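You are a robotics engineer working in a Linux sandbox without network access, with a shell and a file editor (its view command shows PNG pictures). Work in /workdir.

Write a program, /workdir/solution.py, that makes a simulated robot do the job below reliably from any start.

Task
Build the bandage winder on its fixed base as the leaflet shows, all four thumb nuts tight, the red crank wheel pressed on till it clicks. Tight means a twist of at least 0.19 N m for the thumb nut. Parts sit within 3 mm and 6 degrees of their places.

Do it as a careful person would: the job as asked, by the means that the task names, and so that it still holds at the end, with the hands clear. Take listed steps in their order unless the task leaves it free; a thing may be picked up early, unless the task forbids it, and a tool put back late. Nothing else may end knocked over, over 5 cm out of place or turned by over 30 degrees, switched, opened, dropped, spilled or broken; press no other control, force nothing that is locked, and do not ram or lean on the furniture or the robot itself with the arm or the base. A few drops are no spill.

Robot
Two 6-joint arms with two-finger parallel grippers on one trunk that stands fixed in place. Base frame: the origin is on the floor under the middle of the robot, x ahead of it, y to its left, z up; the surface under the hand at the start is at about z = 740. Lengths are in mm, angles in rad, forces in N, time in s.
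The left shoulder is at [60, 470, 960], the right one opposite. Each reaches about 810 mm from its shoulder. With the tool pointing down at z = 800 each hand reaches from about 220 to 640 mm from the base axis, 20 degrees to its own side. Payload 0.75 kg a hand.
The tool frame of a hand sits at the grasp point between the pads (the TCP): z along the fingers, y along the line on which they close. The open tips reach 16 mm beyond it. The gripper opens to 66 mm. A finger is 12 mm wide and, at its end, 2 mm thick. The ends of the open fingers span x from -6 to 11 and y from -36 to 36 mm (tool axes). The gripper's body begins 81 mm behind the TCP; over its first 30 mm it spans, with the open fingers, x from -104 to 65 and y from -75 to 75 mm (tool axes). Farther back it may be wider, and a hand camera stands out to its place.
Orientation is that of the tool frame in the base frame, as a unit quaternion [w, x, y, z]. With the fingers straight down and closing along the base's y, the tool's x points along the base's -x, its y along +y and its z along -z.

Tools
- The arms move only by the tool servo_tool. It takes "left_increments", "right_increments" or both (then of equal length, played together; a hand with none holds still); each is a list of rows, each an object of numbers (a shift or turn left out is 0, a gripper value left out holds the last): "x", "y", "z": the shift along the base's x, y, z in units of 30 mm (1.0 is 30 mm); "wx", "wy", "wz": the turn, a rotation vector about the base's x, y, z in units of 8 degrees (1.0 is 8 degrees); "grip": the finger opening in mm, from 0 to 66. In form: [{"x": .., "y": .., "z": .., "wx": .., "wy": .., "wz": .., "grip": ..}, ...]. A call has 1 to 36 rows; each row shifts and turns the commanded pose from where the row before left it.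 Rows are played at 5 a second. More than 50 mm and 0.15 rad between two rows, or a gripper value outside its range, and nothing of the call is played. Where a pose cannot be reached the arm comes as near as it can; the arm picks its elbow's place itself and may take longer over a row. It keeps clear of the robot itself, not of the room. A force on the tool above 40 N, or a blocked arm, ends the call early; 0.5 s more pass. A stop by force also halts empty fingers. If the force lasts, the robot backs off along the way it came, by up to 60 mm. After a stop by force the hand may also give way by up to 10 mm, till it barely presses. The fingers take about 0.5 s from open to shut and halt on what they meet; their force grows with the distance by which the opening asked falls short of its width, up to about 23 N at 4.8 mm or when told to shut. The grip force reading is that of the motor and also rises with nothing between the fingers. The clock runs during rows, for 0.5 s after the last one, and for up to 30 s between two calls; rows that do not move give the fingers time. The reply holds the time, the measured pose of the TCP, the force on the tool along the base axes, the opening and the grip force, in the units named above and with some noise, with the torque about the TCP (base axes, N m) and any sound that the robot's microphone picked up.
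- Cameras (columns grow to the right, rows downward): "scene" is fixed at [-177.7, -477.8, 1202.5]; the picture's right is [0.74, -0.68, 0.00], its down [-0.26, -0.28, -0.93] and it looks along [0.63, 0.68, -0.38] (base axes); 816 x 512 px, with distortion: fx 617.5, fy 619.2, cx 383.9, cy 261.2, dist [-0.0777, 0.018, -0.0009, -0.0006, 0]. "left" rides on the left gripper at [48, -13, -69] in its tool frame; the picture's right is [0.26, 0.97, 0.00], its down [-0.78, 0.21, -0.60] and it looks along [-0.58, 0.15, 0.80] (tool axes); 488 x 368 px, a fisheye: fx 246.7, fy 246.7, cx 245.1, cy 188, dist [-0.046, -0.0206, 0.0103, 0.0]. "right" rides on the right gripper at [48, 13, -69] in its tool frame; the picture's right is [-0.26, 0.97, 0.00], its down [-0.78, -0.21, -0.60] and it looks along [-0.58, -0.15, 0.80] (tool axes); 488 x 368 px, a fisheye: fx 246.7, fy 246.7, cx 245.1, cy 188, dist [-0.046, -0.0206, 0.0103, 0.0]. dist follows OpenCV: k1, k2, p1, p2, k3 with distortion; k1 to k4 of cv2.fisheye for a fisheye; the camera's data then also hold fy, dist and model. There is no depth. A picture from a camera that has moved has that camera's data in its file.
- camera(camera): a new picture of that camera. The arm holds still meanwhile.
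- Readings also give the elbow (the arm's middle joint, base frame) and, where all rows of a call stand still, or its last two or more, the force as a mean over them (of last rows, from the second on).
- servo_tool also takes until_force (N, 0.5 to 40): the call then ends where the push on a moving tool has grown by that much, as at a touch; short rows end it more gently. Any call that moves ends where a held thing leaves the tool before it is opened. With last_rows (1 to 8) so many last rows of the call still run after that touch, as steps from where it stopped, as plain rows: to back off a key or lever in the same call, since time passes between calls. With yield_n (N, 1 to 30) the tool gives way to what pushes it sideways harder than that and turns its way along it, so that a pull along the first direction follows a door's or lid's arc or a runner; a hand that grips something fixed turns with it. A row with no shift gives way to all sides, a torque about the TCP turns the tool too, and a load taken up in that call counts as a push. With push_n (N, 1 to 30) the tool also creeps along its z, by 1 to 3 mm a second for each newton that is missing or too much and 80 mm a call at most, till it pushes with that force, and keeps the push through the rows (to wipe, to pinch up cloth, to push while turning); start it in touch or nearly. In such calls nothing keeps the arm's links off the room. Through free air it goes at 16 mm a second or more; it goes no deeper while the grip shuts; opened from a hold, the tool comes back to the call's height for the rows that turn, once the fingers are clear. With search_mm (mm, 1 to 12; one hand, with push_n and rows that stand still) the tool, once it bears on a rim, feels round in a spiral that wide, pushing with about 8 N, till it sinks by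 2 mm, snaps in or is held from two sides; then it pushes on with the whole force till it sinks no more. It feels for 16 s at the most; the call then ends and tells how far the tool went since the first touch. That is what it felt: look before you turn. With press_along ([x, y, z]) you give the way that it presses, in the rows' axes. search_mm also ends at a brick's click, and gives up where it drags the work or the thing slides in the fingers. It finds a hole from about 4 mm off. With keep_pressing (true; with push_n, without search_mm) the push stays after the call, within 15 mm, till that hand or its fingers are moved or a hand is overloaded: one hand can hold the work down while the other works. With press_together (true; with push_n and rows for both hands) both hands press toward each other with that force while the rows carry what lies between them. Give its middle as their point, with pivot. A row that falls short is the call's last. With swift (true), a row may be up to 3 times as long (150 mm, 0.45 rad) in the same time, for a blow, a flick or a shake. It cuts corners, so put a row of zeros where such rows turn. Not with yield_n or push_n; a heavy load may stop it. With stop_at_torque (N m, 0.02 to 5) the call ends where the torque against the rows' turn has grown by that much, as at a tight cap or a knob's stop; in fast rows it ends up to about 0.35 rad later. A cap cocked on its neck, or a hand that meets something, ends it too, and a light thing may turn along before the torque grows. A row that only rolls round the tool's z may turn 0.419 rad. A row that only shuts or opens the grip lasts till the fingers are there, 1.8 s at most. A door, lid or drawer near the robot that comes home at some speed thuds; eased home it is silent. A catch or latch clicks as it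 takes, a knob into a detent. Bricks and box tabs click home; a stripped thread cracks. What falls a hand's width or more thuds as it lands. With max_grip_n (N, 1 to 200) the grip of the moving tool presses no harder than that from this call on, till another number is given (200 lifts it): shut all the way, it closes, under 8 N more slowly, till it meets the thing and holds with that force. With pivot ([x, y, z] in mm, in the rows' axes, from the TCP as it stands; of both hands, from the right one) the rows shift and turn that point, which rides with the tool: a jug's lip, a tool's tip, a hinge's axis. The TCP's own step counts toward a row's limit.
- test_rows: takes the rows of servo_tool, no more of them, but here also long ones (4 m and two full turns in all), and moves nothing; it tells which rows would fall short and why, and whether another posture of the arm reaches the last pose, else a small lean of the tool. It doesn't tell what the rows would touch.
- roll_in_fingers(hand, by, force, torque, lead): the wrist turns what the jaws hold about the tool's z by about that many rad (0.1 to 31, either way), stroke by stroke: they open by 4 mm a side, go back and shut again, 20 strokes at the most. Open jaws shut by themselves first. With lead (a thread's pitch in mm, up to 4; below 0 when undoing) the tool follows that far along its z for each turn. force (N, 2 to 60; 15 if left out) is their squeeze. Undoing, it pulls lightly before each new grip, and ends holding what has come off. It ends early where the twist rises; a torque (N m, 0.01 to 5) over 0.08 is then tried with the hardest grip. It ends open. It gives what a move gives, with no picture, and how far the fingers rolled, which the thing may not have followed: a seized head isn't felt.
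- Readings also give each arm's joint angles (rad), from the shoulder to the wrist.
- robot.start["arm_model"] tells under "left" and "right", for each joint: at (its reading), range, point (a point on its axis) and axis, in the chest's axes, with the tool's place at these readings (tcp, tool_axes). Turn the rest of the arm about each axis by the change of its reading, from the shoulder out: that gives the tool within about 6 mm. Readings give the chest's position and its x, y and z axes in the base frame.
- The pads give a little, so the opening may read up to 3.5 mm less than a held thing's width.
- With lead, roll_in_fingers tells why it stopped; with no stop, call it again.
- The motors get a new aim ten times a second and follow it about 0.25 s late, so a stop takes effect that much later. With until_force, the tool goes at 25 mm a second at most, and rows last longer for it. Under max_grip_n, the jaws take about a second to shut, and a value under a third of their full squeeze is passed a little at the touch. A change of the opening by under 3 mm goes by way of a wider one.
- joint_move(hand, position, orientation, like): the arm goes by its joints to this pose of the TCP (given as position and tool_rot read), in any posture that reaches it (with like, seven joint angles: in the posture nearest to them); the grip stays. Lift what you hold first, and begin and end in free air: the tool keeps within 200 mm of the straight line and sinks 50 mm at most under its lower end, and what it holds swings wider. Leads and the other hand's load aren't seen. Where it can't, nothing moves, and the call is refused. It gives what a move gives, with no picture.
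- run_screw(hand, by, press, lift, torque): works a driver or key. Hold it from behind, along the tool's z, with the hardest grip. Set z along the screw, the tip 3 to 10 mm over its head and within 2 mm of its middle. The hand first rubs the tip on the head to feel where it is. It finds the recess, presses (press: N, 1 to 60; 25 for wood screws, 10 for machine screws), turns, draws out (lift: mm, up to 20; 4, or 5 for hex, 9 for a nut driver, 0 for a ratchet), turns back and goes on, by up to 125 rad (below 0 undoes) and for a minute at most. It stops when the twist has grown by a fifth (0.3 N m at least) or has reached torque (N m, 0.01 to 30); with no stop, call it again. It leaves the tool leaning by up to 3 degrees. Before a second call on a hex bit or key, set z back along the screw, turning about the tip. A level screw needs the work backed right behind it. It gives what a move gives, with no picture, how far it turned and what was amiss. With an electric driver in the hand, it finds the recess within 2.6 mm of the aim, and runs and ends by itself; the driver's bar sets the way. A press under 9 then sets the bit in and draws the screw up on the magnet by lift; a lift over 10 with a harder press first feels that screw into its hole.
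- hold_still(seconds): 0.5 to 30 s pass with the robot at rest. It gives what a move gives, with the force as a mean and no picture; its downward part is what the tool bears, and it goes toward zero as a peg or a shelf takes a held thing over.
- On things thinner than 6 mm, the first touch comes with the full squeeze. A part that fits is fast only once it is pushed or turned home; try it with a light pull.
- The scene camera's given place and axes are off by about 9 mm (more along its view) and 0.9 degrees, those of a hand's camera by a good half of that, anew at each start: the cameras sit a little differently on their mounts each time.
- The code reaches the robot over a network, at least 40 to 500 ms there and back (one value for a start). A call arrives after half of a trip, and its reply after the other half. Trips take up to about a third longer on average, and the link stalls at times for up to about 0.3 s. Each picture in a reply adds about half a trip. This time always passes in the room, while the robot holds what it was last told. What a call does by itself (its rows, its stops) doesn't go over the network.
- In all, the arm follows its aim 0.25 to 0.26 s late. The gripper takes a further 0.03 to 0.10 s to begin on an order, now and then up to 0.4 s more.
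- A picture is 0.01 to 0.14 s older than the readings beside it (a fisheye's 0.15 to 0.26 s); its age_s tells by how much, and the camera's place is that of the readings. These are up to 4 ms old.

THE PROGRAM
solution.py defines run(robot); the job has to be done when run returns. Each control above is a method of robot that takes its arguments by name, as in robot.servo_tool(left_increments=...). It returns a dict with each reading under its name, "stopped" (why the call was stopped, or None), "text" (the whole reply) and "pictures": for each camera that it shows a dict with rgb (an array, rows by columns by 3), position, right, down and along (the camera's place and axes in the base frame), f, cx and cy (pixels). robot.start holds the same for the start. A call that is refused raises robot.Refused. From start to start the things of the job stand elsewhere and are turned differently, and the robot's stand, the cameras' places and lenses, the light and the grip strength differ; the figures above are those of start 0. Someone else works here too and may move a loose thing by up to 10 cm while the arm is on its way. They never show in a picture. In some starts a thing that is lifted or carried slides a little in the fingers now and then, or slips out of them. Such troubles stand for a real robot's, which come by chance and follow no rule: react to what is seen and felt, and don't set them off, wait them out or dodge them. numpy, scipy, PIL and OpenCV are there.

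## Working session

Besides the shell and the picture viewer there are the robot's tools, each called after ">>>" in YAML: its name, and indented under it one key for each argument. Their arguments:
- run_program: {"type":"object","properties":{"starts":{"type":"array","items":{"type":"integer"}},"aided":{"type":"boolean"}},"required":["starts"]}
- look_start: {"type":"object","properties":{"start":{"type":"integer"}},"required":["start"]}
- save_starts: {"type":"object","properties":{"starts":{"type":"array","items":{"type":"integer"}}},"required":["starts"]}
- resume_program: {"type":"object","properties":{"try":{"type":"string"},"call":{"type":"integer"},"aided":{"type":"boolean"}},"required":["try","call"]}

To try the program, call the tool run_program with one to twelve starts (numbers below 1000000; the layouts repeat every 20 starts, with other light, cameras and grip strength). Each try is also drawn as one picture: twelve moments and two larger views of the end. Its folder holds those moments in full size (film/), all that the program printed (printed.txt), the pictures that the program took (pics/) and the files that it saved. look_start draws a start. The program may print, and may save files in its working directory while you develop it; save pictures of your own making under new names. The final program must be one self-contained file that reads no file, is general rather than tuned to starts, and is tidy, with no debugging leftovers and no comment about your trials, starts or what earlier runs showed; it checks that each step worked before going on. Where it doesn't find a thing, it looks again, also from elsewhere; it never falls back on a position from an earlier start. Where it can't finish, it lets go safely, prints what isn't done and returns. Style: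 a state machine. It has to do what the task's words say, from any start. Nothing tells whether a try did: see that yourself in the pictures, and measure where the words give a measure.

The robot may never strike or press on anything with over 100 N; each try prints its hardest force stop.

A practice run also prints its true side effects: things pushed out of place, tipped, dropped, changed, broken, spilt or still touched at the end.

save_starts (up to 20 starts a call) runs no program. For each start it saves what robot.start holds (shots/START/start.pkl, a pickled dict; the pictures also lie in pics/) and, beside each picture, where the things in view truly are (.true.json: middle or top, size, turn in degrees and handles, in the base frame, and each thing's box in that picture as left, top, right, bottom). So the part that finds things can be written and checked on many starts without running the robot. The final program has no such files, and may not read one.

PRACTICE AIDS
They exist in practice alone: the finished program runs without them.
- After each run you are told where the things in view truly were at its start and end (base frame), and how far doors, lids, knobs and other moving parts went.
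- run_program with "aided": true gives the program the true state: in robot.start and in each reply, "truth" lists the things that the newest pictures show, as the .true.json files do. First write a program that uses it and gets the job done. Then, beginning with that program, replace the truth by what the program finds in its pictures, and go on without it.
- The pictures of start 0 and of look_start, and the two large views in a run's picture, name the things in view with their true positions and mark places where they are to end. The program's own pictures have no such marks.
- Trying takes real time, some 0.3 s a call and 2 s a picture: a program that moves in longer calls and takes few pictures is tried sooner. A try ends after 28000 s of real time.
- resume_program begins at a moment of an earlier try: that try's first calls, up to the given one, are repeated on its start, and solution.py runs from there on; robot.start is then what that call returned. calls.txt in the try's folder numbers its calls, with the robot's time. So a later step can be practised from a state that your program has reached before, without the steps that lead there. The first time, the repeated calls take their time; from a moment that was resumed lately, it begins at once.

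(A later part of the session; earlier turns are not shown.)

View /workdir/tmp/a.png

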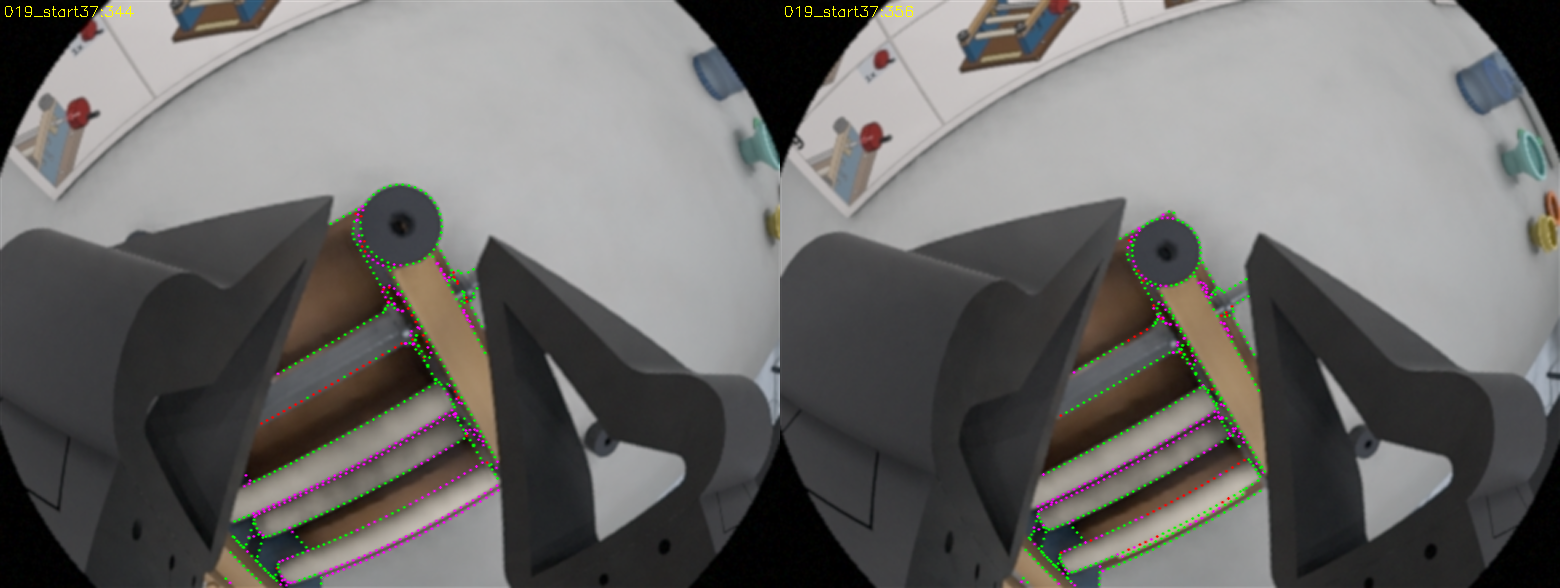

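```bash
cd /workdir && wc -l src/*.py && cat src/a_geometry.py src/d_arm.py
```

```text
   289 src/a_geometry.py
    90 src/b_models.py
   283 src/c_vision.py
   273 src/d_arm.py
   378 src/e_world.py
   202 src/f_plan.py
   465 src/g_job.py
  1980 total
"""Builds the bandage winder on its fixed base with two soft arms and their hand cameras.

Lengths are in mm.  A pose is a 4 x 4 matrix.  The motors' readings miss the true hand by several
degrees, so every step is steered by fitting solid models of the parts to the hand pictures.
"""
import contextlib
import functools
import itertools
import re
from collections import namedtuple
from types import SimpleNamespace

import cv2
import numpy as np
from scipy.ndimage import find_objects
from scipy.spatial import ConvexHull
from scipy.spatial.transform import Rotation

# ---------------------------------------------------------------------------------------------
# Poses
# ---------------------------------------------------------------------------------------------
DEG = np.pi / 180


def pose(position=(0, 0, 0), rotation=None):
    T = np.eye(4)
    T[:3, 3] = position
    if rotation is not None:
        T[:3, :3] = rotation
    return T


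def shift(x=0.0, y=0.0, z=0.0):
    return pose((x, y, z))


def rotation(vector):
    return cv2.Rodrigues(np.asarray(vector, float))[0]


def rotation_vector(R):
    return Rotation.from_matrix(R[:3, :3]).as_rotvec()


def spin(axis, angles):
    """The turn about an axis by an angle in rad, or one turn for each of many angles."""
    i, j = (("xyz".index(axis) + k) % 3 for k in (1, 2))
    T = np.tile(np.eye(4), np.shape(angles) + (1, 1))
    T[..., i, i] = T[..., j, j] = np.cos(angles)
    T[..., j, i], T[..., i, j] = np.sin(angles), -np.sin(angles)
    return T


def turn(axis, degrees):
    return spin(axis, np.asarray(degrees) * DEG)


def twist(x):
    """The pose of a small motion: a shift x[:3] and a rotation vector x[3:]."""
    return pose(x[:3], rotation(x[3:6]))


def adjoint(T):
    """Takes a twist in the frame T to the outer frame."""
    R, (x, y, z) = T[:3, :3], T[:3, 3]
    return np.block([[R, np.array([[0, -z, y], [z, 0, -x], [-y, x, 0]]) @ R], [np.zeros((3, 3)), R]])


def inv(T):
    return np.linalg.inv(T)


def apply(T, points):
    """Points moved by a pose, or by each of many poses."""
    return np.asarray(points, float) @ np.swapaxes(T[..., :3, :3], -1, -2) + (T[:3, 3] if T.ndim == 2 else T[..., None, :3, 3])


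def gap(A, B):
    """What takes A to B: the shift of the origin and the rotation vector, both in outer axes."""
    return np.r_[B[:3, 3] - A[:3, 3], rotation_vector(B[:3, :3] @ A[:3, :3].T)]


def moved(T, step):
    """The inverse of gap: moved(A, gap(A, B)) is B."""
    return pose(T[:3, 3] + step[:3], rotation(step[3:]) @ T[:3, :3])


def heading(T):
    return np.arctan2(T[1, 0], T[0, 0]) / DEG


def flat(x, y, z, yaw=0.0):
    return shift(x, y, z) @ turn("z", yaw)


def norm(v):
    return float(np.linalg.norm(v))


def wrap(degrees, period=360.0):
    return (degrees + period / 2) % period - period / 2


def ramp(x, low, high):
    """0 at low, 1 at high."""
    return np.clip((x - low) / (high - low), 0, 1)


def sigmas(mm, degrees):
    """Standard deviations of a twist."""
    return np.r_[np.ones(3) * mm, np.ones(3) * np.asarray(degrees) * DEG]


def on_table(mm, degrees):
    return sigmas((mm, mm, 0), (0, 0, degrees))


DOWN = turn("y", 180)       # the tool pointing down, its camera toward the robot
HALF_TURNS = turn("z", [0, 180])


# ---------------------------------------------------------------------------------------------
# Solid models: unions of convex solids, each of one material
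# ---------------------------------------------------------------------------------------------
MATERIALS = ("other", "brown", "label", "steel", "blue", "wood", "brass", "cream", "red", "black",
             "finger", "hole")
MATERIAL = {name: i for i, name in enumerate(MATERIALS)}
GLOSSY = [MATERIAL[name] for name in ("brown", "blue", "wood")]     # these mirror at a glancing angle


class Solid:
    def __init__(self, points, material):
        self.points = np.asarray(points, float)
        self.material = MATERIAL[material]
        hull = ConvexHull(self.points)
        self.planes = hull.equations[np.unique(hull.equations.round(5) + 0.0, axis=0, return_index=True)[1]]
        edges, faces = [], []
        for i, (corners, neighbours) in enumerate(zip(hull.simplices, hull.neighbors)):
            for k, j in enumerate(neighbours):
                if j > i and hull.equations[i, :3] @ hull.equations[j, :3] < 0.9999:
                    edges.append(np.delete(corners, k))
                    faces.append(hull.equations[[i, j]])
        self.edges, self.faces = np.array(edges), np.array(faces)
        self.triangles = self.points[hull.simplices]

    def skin(self, spacing):
        """Points all over the surface."""
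        points = [self.points]
        for corners in self.triangles:
            n = int(np.linalg.norm(corners - np.roll(corners, 1, axis=0), axis=1).max() / spacing) + 1
            points.append(np.array([(i, j, n - i - j) for i in range(n + 1) for j in range(n + 1 - i)]) @ corners / n)
        return np.vstack(points)


def box(xs, ys, zs, material):
    return Solid(list(itertools.product(xs, ys, zs)), material)


def rod(axis, span, radius, material, at=(0, 0), sides=16):
    """A prism along an axis; at is its middle in the two other axes, radius may differ by end."""
    angles = (np.arange(sides) + 0.5) * 2 * np.pi / sides
    ring = np.c_[np.cos(angles), np.sin(angles)] * 2 / (1 + np.cos(np.pi / sides))
    ends = zip(span, np.ones(2) * radius)
    return Solid(np.vstack([np.insert(ring * r + at, "xyz".index(axis), s, axis=1) for s, r in ends]), material)


class Model:
    def __init__(self, *solids):
        self.solids = solids
        first = np.cumsum([0] + [len(s.points) for s in solids])
        self.points = np.vstack([s.points for s in solids])
        self.edges = np.vstack([s.edges + k for s, k in zip(solids, first)])
        self.faces = np.vstack([s.faces for s in solids])
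        self.edge_material = np.concatenate([[s.material] * len(s.edges) for s in solids])
        self.sharp = np.sum(self.faces[:, 0, :3] * self.faces[:, 1, :3], axis=1) < 0.6
        self.middles = np.array([s.points.mean(axis=0) for s in solids])
        self.radii = np.array([np.linalg.norm(s.points - m, axis=1).max() for s, m in zip(solids, self.middles)])
        self.middle = (self.points.min(axis=0) + self.points.max(axis=0)) / 2
        self.radius = np.linalg.norm(self.points - self.middle, axis=1).max()
        self.underside = self.points[:, 2].min()
        skin = np.vstack([s.skin(7) for s in solids])
        self.skin = skin[np.unique(np.rint(skin / 6), axis=0, return_index=True)[1]]
        self.hull = np.vstack([self.points, self.points[self.edges].mean(axis=1)])
        self.hull = self.hull[np.unique(np.rint(self.hull / 25), axis=0, return_index=True)[1]]

    def cast(self, origin, rays):
        """Distance, material and normal where rays from origin (model axes) first meet the model."""
        depth = np.full(len(rays), np.inf)
        material = np.zeros(len(rays), int)
        normal = np.zeros((len(rays), 3))
        to_middle = self.middles - origin
        near = np.sum(to_middle ** 2, axis=1) - (rays @ to_middle.T) ** 2 < self.radii ** 2
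        for solid, chosen in zip(self.solids, near.T):
            index = np.flatnonzero(chosen)
            if not len(index):
                continue
            slope = rays[index] @ solid.planes[:, :3].T
            t = -(solid.planes[:, :3] @ origin + solid.planes[:, 3]) / np.where(slope == 0, 1e-12, slope)
            entering = np.where(slope < 0, t, -np.inf)
            face = entering.argmax(axis=1)
            enter = entering.max(axis=1)
            hit = (enter < np.where(slope >= 0, t, np.inf).min(axis=1)) & (enter > 0) & (enter < depth[index])
            index = index[hit]
            depth[index], material[index], normal[index] = enter[hit], solid.material, solid.planes[face[hit], :3]
        return depth, material, normal


# ---------------------------------------------------------------------------------------------
# What is believed of all poses: a Kalman filter over a tree of frames
# ---------------------------------------------------------------------------------------------
class Belief:
    """Unknowns of unit scale with their covariance.  Each Frame owns six of them."""

    def __init__(self):
        self.x, self.P, self.stamp = np.zeros(0), np.zeros((0, 0)), 0

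    def claim(self):
        count = len(self.x)
        self.x, self.P = np.pad(self.x, (0, 6)), np.pad(self.P, (0, 6))
        self.P[count:, count:] = np.eye(6)
        return slice(count, count + 6)

    def set(self, x):
        self.x = x
        self.stamp += 1

    def forget(self, slots, keep=0.0):
        factor = np.ones(len(self.x))
        factor[slots] = keep
        self.P = self.P * np.outer(factor, factor) + np.diag(1 - factor ** 2)
        self.set(self.x * factor)

    def align(self, a, b):
        """Makes the likeliest change that brings two frames together."""
        start = self.x
        for _ in range(4):
            slopes = adjoint(inv(shift(*a.T[:3, 3]))) @ (a.slopes() - b.slopes())
            gain = self.P @ slopes.T @ inv(slopes @ self.P @ slopes.T + np.diag(sigmas(0.2, 0.1) ** 2))
            self.set(start + gain @ (gap(a.T, b.T) + slopes @ (self.x - start)))

    def tie(self, a, b, sigma):
        """Takes it as known that two frames coincide, but for a twist of about sigma in the axes of the first."""
        slopes = adjoint(inv(a.T)) @ (a.slopes() - b.slopes())
        gain = self.P @ slopes.T @ inv(slopes @ self.P @ slopes.T + np.diag(sigma ** 2))
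        self.P = self.P - gain @ slopes @ self.P
        self.set(self.x + gain @ gap(np.eye(4), inv(a.T) @ b.T))


class Frame:
    """A pose in a parent frame, uncertain by a twist; with a model, it is a body."""

    def __init__(self, belief, model=None):
        self.belief, self.model, self.slots = belief, model, belief.claim()
        self.put(None, np.eye(4))

    def put(self, parent, T, sigma=np.zeros(6), about=None):
        """Sets the pose anew.  The twist acts in the frame about, which is T if left out."""
        self.parent, self.sigma, self.about = parent, sigma, T if about is None else about
        self.rest, self.stamp = inv(self.about) @ T, None
        self.belief.forget(self.slots)
        return self

    @property
    def offset(self):
        return self.belief.x[self.slots] * self.sigma

    @property
    def local(self):
        return self.about @ twist(self.offset) @ self.rest

    @property
    def T(self):
        if self.stamp != self.belief.stamp:
            self.stamp, self.kept = self.belief.stamp, self.parent.T @ self.local if self.parent else self.local
        return self.kept

    def own_slopes(self):
        return adjoint(self.T @ inv(self.rest))

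    def slopes(self):
        """The twist of this frame, about the base frame's origin, for each unknown."""
        slopes = self.parent.slopes() if self.parent else np.zeros((6, len(self.belief.x)))
        slopes[:, self.slots] = self.own_slopes() * self.sigma
        return slopes

    def spread(self):
        """Standard deviations of the origin and of the turn."""
        slopes = adjoint(inv(shift(*self.T[:3, 3]))) @ self.slopes()
        return np.sqrt(np.abs(np.sum(slopes @ self.belief.P * slopes, axis=1)))


# ---------------------------------------------------------------------------------------------
# The arms
# ---------------------------------------------------------------------------------------------
JOINTS = [0, 1, 3, 4, 5, 6]     # the readings' third angle belongs to no joint
OPEN = 66.0
TRAVEL_LEVEL = TABLE + 135
DECK_FRONT, DECK_TOP = 180.0, 858.0     # the robot's own deck, which a hand has to keep clear of


class Trouble(Exception):
    """A step did not work."""


class Bump(Trouble):
    """The arm was stopped by a force."""


class Chain:
    """The kinematics of an arm about its shoulder, from robot.start["arm_model"].

    Both arms count their angles as the left one does; the joints that are mirrored have even ranges.
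    """

    def __init__(self, start, side):
        model = start["arm_model"][side]
        at, self.limits = np.array(model["at"])[JOINTS], np.array(model["range"])[JOINTS]
        _, shoulder, elbow, _, wrist, _ = np.array(model["point"])[JOINTS]
        self.shoulder = shift(*shoulder + start["chest position"])
        self.upper, self.fore, self.hand = norm(elbow - shoulder), norm(wrist - elbow), norm(model["tcp"] - wrist)
        out, _, up = apply(spin("z", -at[0] * model["axis"][0][2]), elbow - shoulder)
        self.lean = np.arctan2(out, up) - at[1]

    def frames(self, q):
        """The frame after each joint, and the tool's; q may hold many postures."""
        waist = spin("z", -q[..., 0])
        upper = waist @ spin("y", q[..., 1] + self.lean)
        fore = upper @ shift(z=self.upper) @ spin("y", q[..., 2] - self.lean - np.pi / 2)
        rolled = fore @ shift(x=self.fore) @ spin("x", -q[..., 3])
        bent = rolled @ spin("y", q[..., 4])
        tool = bent @ shift(x=self.hand) @ spin("x", -q[..., 5]) @ turn("y", 90)
        return waist, upper, fore, rolled, bent, tool

    def forward(self, q):
        return self.frames(q)[-1]

    def weight(self, q):
        """How the height of the arm's weight changes with each joint."""
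        _, _, elbow, wrist, _, tool = self.frames(q[..., None, :] + np.vstack([np.zeros(6), 0.001 * np.eye(6)]))
        heights = (0.5 * elbow + 1.05 * wrist + 0.45 * tool)[..., 2, 3]
        return (heights[..., 1:] - heights[..., :1]) / 0.001

    def screws(self, q):
        """The tool's twist about the shoulder for each joint."""
        return np.array([sign * adjoint(T)[:, axis] for T, sign, axis
                         in zip(self.frames(q), (-1, 1, 1, -1, 1, -1), (5, 4, 4, 3, 4, 5))]).T

    def inverse(self, T, least_bend=0.0):
        """Joint angles for one or many poses; a wrist out of reach is drawn in."""
        x, y, z = np.moveaxis(T[..., :3, 3] - self.hand * T[..., :3, 2], -1, 0)
        cosine = (x * x + y * y + z * z - self.upper ** 2 - self.fore ** 2) / (2 * self.upper * self.fore)
        bend = np.arccos(np.clip(cosine, -1, np.cos(least_bend)))
        lean = np.arctan2(np.hypot(x, y), z) - np.arctan2(self.fore * np.sin(bend), self.upper + self.fore * np.cos(bend))
        waist = -np.arctan2(y, x)
        R = spin("y", np.pi / 2 - lean - bend) @ spin("z", waist) @ T @ turn("y", -90)
        return np.stack([waist, lean - self.lean, bend + self.lean, -np.arctan2(R[..., 1, 0], -R[..., 2, 0]),
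                         np.arccos(np.clip(R[..., 0, 0], -1, 1)), -np.arctan2(R[..., 0, 1], R[..., 0, 2])], axis=-1)


class Links(Frame):
    """The end of a chain whose joints each read wrong by an unknown angle."""

    def __init__(self, base, chain, sigma):
        super().__init__(base.belief)
        self.put(base, np.eye(4), sigma)
        self.chain, self.q = chain, np.zeros(6)

    @property
    def local(self):
        return self.chain.forward(self.q + self.offset)

    def own_slopes(self):
        return adjoint(self.parent.T) @ self.chain.screws(self.q + self.offset)


class Arm:
    """An arm that is steered by true poses of its hand.

    Friction lets each joint trail its command by a band that grows with its load, so commands lead
    by that much.  They also make up for the sag of the joints under the arm's weight.
    """

    BAND = np.array([2.2, 8.3, 6.0, 1.7, 2.6, 2.6]) / 1000
    BINDING = np.array([0.0, 7.0, 0.0, 0.0, 0.0, 0.0]) / 1000 / 500
    SAG = np.array([0.0, 15.5, 7.5, 44.0, 15.0, 0.0]) / 1000 / 500
    LEAST_BEND = 0.4

    def __init__(self, robot, belief, side):
        self.robot, self.belief, self.side = robot, belief, side
        self.chain = Chain(robot.start, side)
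        self.base = Frame(belief).put(None, self.chain.shoulder, sigmas(7, 0.6))
        self.links = Links(self.base, self.chain, np.array([0.02, 0.03, 0.04, 0.04, 0.04, 0.1]))
        self.flange = Frame(belief).put(self.links, np.eye(4), sigmas(2.5, 0.7))
        self.hand = Frame(belief).put(self.flange, np.eye(4), sigmas(0.7, 0.15))
        self.camera = Frame(belief)
        self.body = Frame(belief, GRIPPER[side]).put(self.hand, np.eye(4))
        self.fingers = [Frame(belief, FINGERS[s]) for s in BOTH]
        self.load, self.last_view, self.clicked, self.wall = None, None, False, np.inf
        self.read(robot.start)
        self.command = self.q
        self.mount_camera(robot.start["pictures"][side])

    def read(self, reply):
        w, x, y, z = reply[self.side + "_tool_rot"]
        self.reading = pose(reply[self.side + "_position"], Rotation.from_quat([x, y, z, w]).as_matrix())
        self.links.q = self.chain.inverse(inv(self.chain.shoulder) @ self.reading)
        self.width, self.reply = reply[self.side + "_gripper_width"], reply
        self.force, self.torque = np.array(reply[self.side + "_wrist_force"]), np.array(reply[self.side + "_ft_torque"])
        for sound in re.findall("snap|click|pop", reply.get("heard") or ""):
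            self.clicked = sound != "pop"
        for finger, s in zip(self.fingers, BOTH):
            finger.put(self.hand, shift(y=s * self.width / 2))

    def mount_camera(self, data):
        """Finds how the camera sits on the hand from the fingers in its picture."""
        axes = Rotation.from_matrix(np.array([data["right"], data["down"], data["along"]]).T).as_matrix()
        given, belief, results = inv(self.reading) @ pose(data["position"], axes), Belief(), []
        blades = [Frame(belief, Model(FINGERS[s].solids[0])).put(None, shift(y=s * self.width / 2)) for s in BOTH]
        picture = Picture(data, Frame(belief))
        picture.valid[250:] = False
        for guess in [np.zeros(3), *np.diag((4, 4, 8)), *np.diag((-4, -4, -8))]:
            picture.camera.put(None, given @ shift(*guess), sigmas(5, 0.4))
            fit = Fit(picture, blades, blades)
            results.append((sum(map(fit.match, blades)), picture.T))
        self.camera.put(self.hand, max(results, key=lambda result: result[0])[1])

    def snap(self):
        """A picture.  The calibration's local error is forgotten as the posture changes."""
        if self.last_view is not None:
            self.belief.forget(self.hand.slots, 0.98 * np.exp(-norm(self.q - self.last_view) ** 2 / 0.25))
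        self.last_view = self.q
        return Picture(self.robot.camera(camera=self.side)["pictures"][self.side], self.camera)

    @property
    def q(self):
        return self.links.q

    @property
    def T(self):
        return self.hand.T

    def poses(self, q):
        return self.base.T @ self.chain.forward(q + self.links.offset) @ self.flange.local @ self.hand.local

    def joints(self, T):
        least_bend = self.LEAST_BEND - 0.1 + max(self.links.offset[2], 0)
        T = inv(self.base.T) @ T @ inv(self.flange.local @ self.hand.local)
        return self.chain.inverse(T, least_bend) - self.links.offset

    def strain(self, T):
        """How awkward poses are: 0 is easy, and infinite is out of reach."""
        q = self.joints(T)
        bend = q[..., 2] - self.chain.lean + min(self.links.offset[2], 0)
        room = np.minimum(q - self.chain.limits[:, 0], self.chain.limits[:, 1] - q).min(axis=-1)
        possible = (bend > self.LEAST_BEND) & (room > 0.04) & (q[..., 4] > 0.17) & (np.abs(q[..., 3]) < 1.7)
        near = possible & ((T[..., 0, 3] < DECK_FRONT + 230) | (T[..., 1, 3] > self.wall - 250))
        x, y, z = np.moveaxis(apply(self.chain.shoulder @ self.chain.forward(q[near]), self.body.model.hull), -1, 0)
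        clear = np.full(bend.shape, np.inf)
        clear[near] = np.minimum(np.maximum(x - DECK_FRONT, z - DECK_TOP), self.wall - 20 - y).min(axis=-1)
        terms = ramp(bend, 0.8, self.LEAST_BEND), ramp(q[..., 4], 0.6, 0.17), ramp(room, 0.3, 0.04), ramp(clear, 30, 6)
        return np.where(possible & (clear > 6), 2 * np.sum(np.square(terms), axis=0), np.inf)

    def send(self, commands, grip=None, **options):
        """Plays joint commands as rows, once the fingers have gone to the opening grip."""
        joints = np.vstack([self.command, commands])
        poses = self.chain.forward(joints + self.SAG * self.chain.weight(joints))
        rows = [] if grip is None else [dict(grip=float(np.clip(grip, 0, OPEN)))]
        for a, b in zip(poses, poses[1:]):
            step = gap(a, b)
            parts = int(max(norm(step[:3]) / 49, norm(step[3:]) / 0.148)) + 1
            rows += [dict(zip(("x", "y", "z", "wx", "wy", "wz"), (step / parts / sigmas(30, 8)).tolist())) for _ in range(parts)]
        self.command = joints[-1]
        for first in range(0, len(rows), 36):
            self.read(self.robot.servo_tool(**{self.side + "_increments": rows[first:first + 36]}, **options))
            if self.reply["stopped"]:
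                self.command = self.q - self.SAG * self.chain.weight(self.q)
                raise (Bump if "force" in self.reply["stopped"] else Trouble)(f"the {self.side} arm {self.reply['stopped']}")

    def band(self, q):
        return self.BAND + self.BINDING * np.abs(self.chain.weight(q))

    def lag(self):
        return np.clip(self.command - self.q, -self.band(self.q), self.band(self.q))

    def lead(self, path):
        """The commands that take the joints along a path."""
        commands, last = [], self.q
        lag = self.lag()
        for q, band in zip(path, self.band(path)):
            moving = np.abs(q - last) > 0.0006
            lag, last = np.where(moving, np.sign(q - last) * band, lag), np.where(moving, q, last)
            commands.append(last + lag)
        return commands, lag

    def push(self, path, rest=2, grip=None, **options):
        """Moves along joint angles that may lie beyond what the hand touches."""
        commands, lag = self.lead(path)
        self.send(commands + commands[-1:] * rest, grip, **options)
        return lag

    def press(self, T, step):
        """Moves toward a pose that lies beyond a touch.  A stop by force is no trouble then."""
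        with contextlib.suppress(Bump):
            self.push(self.line(T, step))

    def follow(self, path, rest=3, grip=None):
        """Moves through free air, and learns from where the joints come to rest."""
        before, lag = self.q, self.push(path, rest, grip)
        lag = np.where(np.abs(self.q - before) > 0.002, lag, self.lag())
        self.command = self.command + 0.4 * (self.q + lag - self.command)

    def line(self, T, step=20.0, start=None):
        """Joint angles along the straight way to a pose, easing in and out."""
        start = self.T if start is None else start
        way = gap(start, T)
        count = int(1.5 * max(norm(way[:3]) / step, norm(way[3:]) / (0.005 * step))) + 1
        return self.joints(np.array([moved(start, way * share) for share in easing(count)]))

    def arc(self, start, end, step=40.0):
        """Joint angles that run evenly from one posture to another, easing in and out."""
        poses = self.chain.forward(np.linspace(start, end, 6))
        steps = np.array([gap(a, b) for a, b in zip(poses, poses[1:])])
        count = 7.5 * max(np.linalg.norm(steps[:, :3], axis=1).max() / step, np.linalg.norm(steps[:, 3:], axis=1).max() / 0.14)
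        return start + easing(int(count) + 1)[:, None] * (end - start)

    def points(self, opening):
        """Points all over the hand, in its own axes."""
        fingers = [points + (0, s * opening / 2, 0) for s in BOTH for points in (FINGERS[s].solids[0].skin(9), FINGERS[s].skin[::5])]
        rail = self.body.model.solids[0].skin(12)
        return np.vstack([self.body.model.skin[::9], rail[rail[:, 2] > rail[:, 2].max() - 0.1], *fingers])

    def travel(self, T, grip=None):
        """Moves the hand up, over all things on the table, and down to a pose."""
        points = self.points(OPEN)[::5]
        if self.load:
            points = np.vstack([points, apply(self.load.local, self.load.model.points)])

        def raised(poses):
            poses = np.array(poses)
            poses[:, 2, 3] += np.maximum(TRAVEL_LEVEL - apply(poses, points)[..., 2].min(axis=1), 0)
            return poses

        start, end = raised([self.T, T])
        across = self.joints(raised(self.poses(self.arc(self.joints(start), self.joints(end)))))
        self.follow(np.vstack([self.line(start, 30), across, self.line(T, 25, end)]), grip=grip)

    def move(self, T, step=12.0):
        self.follow(self.line(T, step), rest=2)

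    def settle(self, T):
        """Moves on while friction leaves the hand well off a pose."""
        for _ in range(3):
            if norm((T - self.T)[:3, 3]) > 2.8:
                self.move(T, 6)

    def grip(self, opening):
        self.send([self.command], opening)


def easing(count):
    shares = np.arange(1, count + 1) / count
    return shares ** 2 * (3 - 2 * shares)
```

```bash
cd /workdir && cat src/f_plan.py
```

```text
# ---------------------------------------------------------------------------------------------
# Choosing an arm, a grasp and, where one grasp will not do, a place to put a part down in between
# ---------------------------------------------------------------------------------------------
TILTS = (0, 10, 20, 27, 34, 40, 45, 49, -10, -20, -28, -35, -41, -46)
ALL_TURNS = turn("z", range(0, 360, 10))
ROLLS = turn("y", [0, -12, 12, -24, 24])
ONCE = turn("z", [0])
# How a part is handled: its width between the fingers; the spots at which it is gripped, each with
# what speaks against seating it so; the hand's yaws; the turns that leave the part the same on the
# table and in its seat; and the points that go into the seat.
Handling = namedtuple("Handling", "width spots yaws lying seated feet")
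HOLES, JOURNALS, MIDDLE = [(a * STUD_PLACE, 0, 0) for a in BOTH], [(0, a * STUD_PLACE, 0) for a in BOTH], [(0, 0, 0)]
HANDLING = dict(
    cheek=Handling(15.8, [(-12, 0, 44, 0), (15, 0, 44, 0.3), (-36, 0, 44, 1.5), (-64, 0, 44, 9), (64, 0, 44, 9)],
                   (0, 180), ONCE, ONCE, HOLES),
    roller=Handling(13.8, [(0, 0, 1, 0), (0, -20, 1, 0.3), (0, 20, 1, 0.3)], (90, 270), ROLLS,
                    np.vstack([half @ ROLLS for half in HALF_TURNS]), JOURNALS),
    bearing=Handling(22.8, [(0, 0, 10, 0), (-7, 0, 13, 0.8), (7, 0, 13, 0.8)], (0, 180), ONCE, HALF_TURNS,
                     [(a * 11, 0, 0) for a in BOTH]),
    spindle=Handling(14.6, [(0, -5, 1, 0), (0, -25, 1, 0.3), (0, 15, 1, 0.3)], (90, 270), ROLLS, ROLLS, JOURNALS),
    bar=Handling(15.8, [(0, 0, 9.5, 0)] + [(a * x, 0, 9.5, cost) for x, cost in ((20, 0.3), (42, 2), (66, 9)) for a in BOTH],
                 (0, 180), ONCE, HALF_TURNS, HOLES),
    nut=Handling(24.6, [(0, 0, 11, 0)], (0,), ALL_TURNS, ALL_TURNS, MIDDLE),
    wheel=Handling(51.8, [(0, 0, 11, 0)], (0,), ALL_TURNS, ALL_TURNS, MIDDLE))
PICK_GAP, RELEASE_GAP = 14.0, 8.0       # by so much the fingers open wider than the part
# goal is the hand's pose to take a part with, and grasp the same in the part's axes once the fingers
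# have lined it up; direct tells whether the part goes straight to its seat.
Route = namedtuple("Route", "cost arm goal opening grasp direct skewed")


@functools.cache
def grasps(kind):
    """Poses of the hand in the axes of a part, and what speaks against taking it and seating it so."""
    handling, poses, costs = HANDLING[kind], [], []
    for (*spot, cost), yaw, tilt in itertools.product(handling.spots, handling.yaws, TILTS):
        poses.append(flat(*spot, yaw) @ turn("y", -tilt) @ DOWN @ shift(*-PAD))
        costs.append((tilt / 40) ** 2 + np.array([0.1 * cost, cost]))
    return np.array(poses), *np.transpose(costs)


def backed(T, distance):
    """Poses of the hand, drawn back halfway between straight up and its own axis."""
    way = (0, 0, 1) - T[..., :3, 2]
    T = T.copy()
    T[..., :3, 3] += distance * way / np.linalg.norm(way, axis=-1, keepdims=True)
    return T


def skew(T, lean, yaw):
    """Poses of the hand, leaned toward a finger and turned about the upright, both about the pads."""
    about = spin("z", np.arctan2(-T[..., 0, 1], T[..., 1, 1]))
    about[..., :3, 3] = T[..., :3, :3] @ PAD + T[..., :3, 3]
    return about @ shift(z=0.1 * abs(lean)) @ turn("z", yaw) @ turn("x", lean) @ inv(about) @ T


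class Room:
    """The heights of all that stands on the table, but for one part."""

    MARGINS = (2, 4, 6, 9, 14, 24)

    def __init__(self, world, without):
        tops = np.zeros_like(world.strangers)
        for part in world.known():
            own = np.zeros_like(tops)
            for solid in sorted(part.model.solids, key=lambda solid: apply(part.T, solid.points)[:, 2].max()):
                points = apply(part.T, solid.points)
                fill(own, (points[:, :2] - (AREA_X[0], AREA_Y[0])) / CELL, points[:, 2].max() - TABLE)
            if part.state == "loose":
                world.strangers[cv2.dilate(own, disc(6)) > 0] = 0
            if part is not without:
                tops = np.maximum(tops, own)
        self.tops, self.strangers = (np.dstack([cv2.dilate(heights, disc(int(margin / CELL) - 1)) for margin in self.MARGINS])
                                     for heights in (tops, world.strangers))

    def clearance(self, points, maps):
        """By how much points clear the things in maps, up to the widest margin."""
        (rows, columns), heights = cells(points), points[..., 2] - TABLE
        widest, clearance = maps[rows, columns, -1], np.full(heights.shape, float(self.MARGINS[-1]))
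        near = (widest > 0) & (heights - widest < self.MARGINS[-1])
        tops = maps[rows[near], columns[near]]
        clearance[near] = np.minimum(self.MARGINS, np.where(tops > 0, heights[near, None] - tops, np.inf)).max(axis=1)
        return clearance

    def crowding(self, poses, points):
        """What speaks against a hand at each of the poses."""
        points, body = apply(poses, points), points[:, 2] < -20
        parts, strangers = self.clearance(points, self.tops), self.clearance(points, self.strangers).min(axis=1)
        parts[:, body] = np.minimum(parts[:, body], points[:, body, 2] - TABLE) - 3
        parts = parts.min(axis=1)
        return np.where(parts > 0.5, 3 / np.maximum(parts, 0.5), np.inf) + 6 * ramp(strangers, 24, 0) ** 2


class Planner:
    """Plans for one part that is to go to a seat, into which it sinks by depth."""

    DETOUR = 2.5

    def __init__(self, world, part, seat, depth):
        self.world, self.part, self.seat, self.depth, self.room = world, part, seat, depth, Room(world, part)
        self.handling = HANDLING[part.kind]
        self.grasps, self.oddness, unfitness = grasps(part.kind)
        self.onward = {arm: self.seating(arm, self.grasps).min(axis=1) + unfitness for arm in world.arms}

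    def costs(self, arm, poses, opening, way=(0, 0, 30), crowded=True):
        """What speaks against hand poses at which a part is gripped or let go; way is where the part comes from."""
        flats = poses.reshape(-1, 4, 4)
        costs = arm.strain(flats) + 5 * flats[:, 2, 1] ** 2
        chosen = np.flatnonzero(np.isfinite(costs))
        flats, points = flats[chosen], arm.points(opening)
        costs[chosen] += 0.3 * np.maximum(arm.strain(shift(*way) @ flats), arm.strain(backed(flats, 50)))
        if crowded and len(chosen):
            costs[chosen] += np.maximum(*[self.room.crowding(backed(flats, back), points) for back in (0, 30)])
        return costs.reshape(poses.shape[:-2])

    def taking(self, T, grasps):
        """Hand poses (grasps x turns) that take the part from T."""
        return (T @ self.handling.lying)[..., None, :, :, :] @ grasps[:, None]

    def seating(self, arm, grasps):
        """What speaks against the hand poses (grasps x turns) that put the part into its seat."""
        poses = self.seat @ self.handling.seated @ grasps[:, None]
        costs = self.costs(arm, poses, self.handling.width + RELEASE_GAP, self.seat[:3, 2] * (self.depth + 10))
        if self.part.kind == "nut":
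            costs = costs + 20 / np.maximum(np.sum(costs < 6, axis=1, keepdims=True), 0.5)
        return costs

    def stroke(self, arm, grasp):
        """The first and last yaw of the longest clockwise turn that this grasp can give a nut on its stud."""
        yaws = np.arange(360, -360, -5)
        free = self.costs(arm, self.seat @ turn("z", yaws) @ grasp, self.handling.width + PICK_GAP) < 6
        runs = [list(run) for is_free, run in itertools.groupby(range(len(yaws)), free.__getitem__) if is_free]
        if not runs:
            raise Trouble("the hand cannot turn the nut")
        return yaws[max(runs, key=len)][[0, -1]]

    def routes(self, lean=0, yaw=0):
        skewed = bool(lean or yaw)
        poses = skew(self.taking(self.part.T, self.grasps), lean, yaw)
        opening = (self.handling.width + 14 * abs(np.sin(yaw * DEG))) / np.cos(yaw * DEG) + PICK_GAP
        detour = self.DETOUR + min(costs.min() for costs in self.onward.values()) + (lean / 20) ** 2 + (yaw / 25) ** 2
        for arm in self.world.arms:
            costs = self.costs(arm, poses, min(opening, OPEN))
            for k, (turned, cost) in enumerate(zip(costs.argmin(axis=1), costs.min(axis=1))):
                taken = arm, poses[k, turned], min(opening, OPEN), self.grasps[k]
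                if not skewed:
                    yield Route(cost + self.onward[arm][k], *taken, True, skewed)
                if self.part.kind not in RACK_AXIS:
                    yield Route(cost + self.oddness[k] + detour, *taken, False, skewed)

    def route(self, skewed):
        """The best route with a hand that is square to the part, or with one that is skewed."""
        yaws = (0, -15, 15, -30, 30, -45, 45) if len(self.handling.lying) == 1 else (0,)
        skews = itertools.product((0, -10, 10, -20, 20, -28, 28), yaws) if skewed else [(0, 0)]
        routes = sorted((route for angles in skews for route in self.routes(*angles)), key=lambda route: route.cost)
        for route in routes[:8]:
            if not np.isfinite(route.cost) or route.direct or np.isfinite(self.stopover(route.arm, route.grasp)[0]):
                return route
        return next(route for route in routes if route.direct)

    def stopover(self, arm, grasp):
        """A free place on the table that this grasp reaches and a better one takes the part on from."""
        yaws = range(0, 360, 30) if len(self.handling.lying) < len(ALL_TURNS) else [0]
        places = np.array([flat(x, y, TABLE - self.part.model.underside, yaw)
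                           for x in range(290, 600, 30) for y in range(-280, 420, 30) for yaw in yaws])
        outline = apply(places, self.part.model.skin[::3]) * (1, 1, 0) + (0, 0, TABLE)
        room = np.minimum(self.room.clearance(outline, self.room.tops), self.room.clearance(outline, self.room.strangers)).min(axis=1)
        ahead = outline[..., 0] - self.world.plate.T[0, 3]
        free = (room >= 9) & np.all((ahead > BENCH_FRONT + 20) & (ahead < LEAFLET - 20) & (outline[..., 0] > 255), axis=1)
        places, tightness = places[free], 1.5 * ramp(room[free], 24, 9)
        useful = [(other, np.argsort(costs)[:6]) for other, costs in self.onward.items()]

        def totals(places, crowded):
            opening = self.handling.width + PICK_GAP
            here = self.costs(arm, places[:, None] @ self.handling.lying @ grasp, opening, crowded=crowded)
            on = [(self.costs(other, self.taking(places[:, None], self.grasps[best]), opening, crowded=crowded).min(axis=2)
                   + self.onward[other][best]).min(axis=1) for other, best in useful]
            return here + np.min(on, axis=0)[:, None]

        likely = np.argsort(totals(places, False).min(axis=1) + tightness + np.arange(len(places)) * 0.013 % 0.1)[:30]
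        costs = totals(places[likely], True) + tightness[likely, None]
        place, turned = np.unravel_index(costs.argmin(), costs.shape)
        return costs[place, turned], places[likely[place]] @ self.handling.lying[turned]


def vantage(arms, point, yaw):
    """An arm and a pose of its hand that has a point in view, if it can be from about that side."""
    yaws, tilts = (grid.ravel() for grid in np.meshgrid(np.arange(0, 360, 15), (-30, -15, 0, 15, 30)))
    poses = shift(*point) @ turn("z", yaws) @ turn("y", -tilts) @ DOWN @ shift(20, 0, -190)
    costs = np.array([arm.strain(poses) - np.cos((yaws - yaw) * DEG) + (tilts / 30) ** 2 for arm in arms])
    side, best = np.unravel_index(costs.argmin(), costs.shape)
    return arms[side], poses[best]


def best_route(planners):
    """The best route for any of several like parts, and its planner.  A skewed hand is the last resort."""
    for skewed in (False, True):
        route, planner = min(((planner.route(skewed), planner) for planner in planners), key=lambda plan: plan[0].cost)
        if route.cost < 5 + Planner.DETOUR + min(costs.min() for costs in planner.onward.values()):
            break
    return route, planner
```

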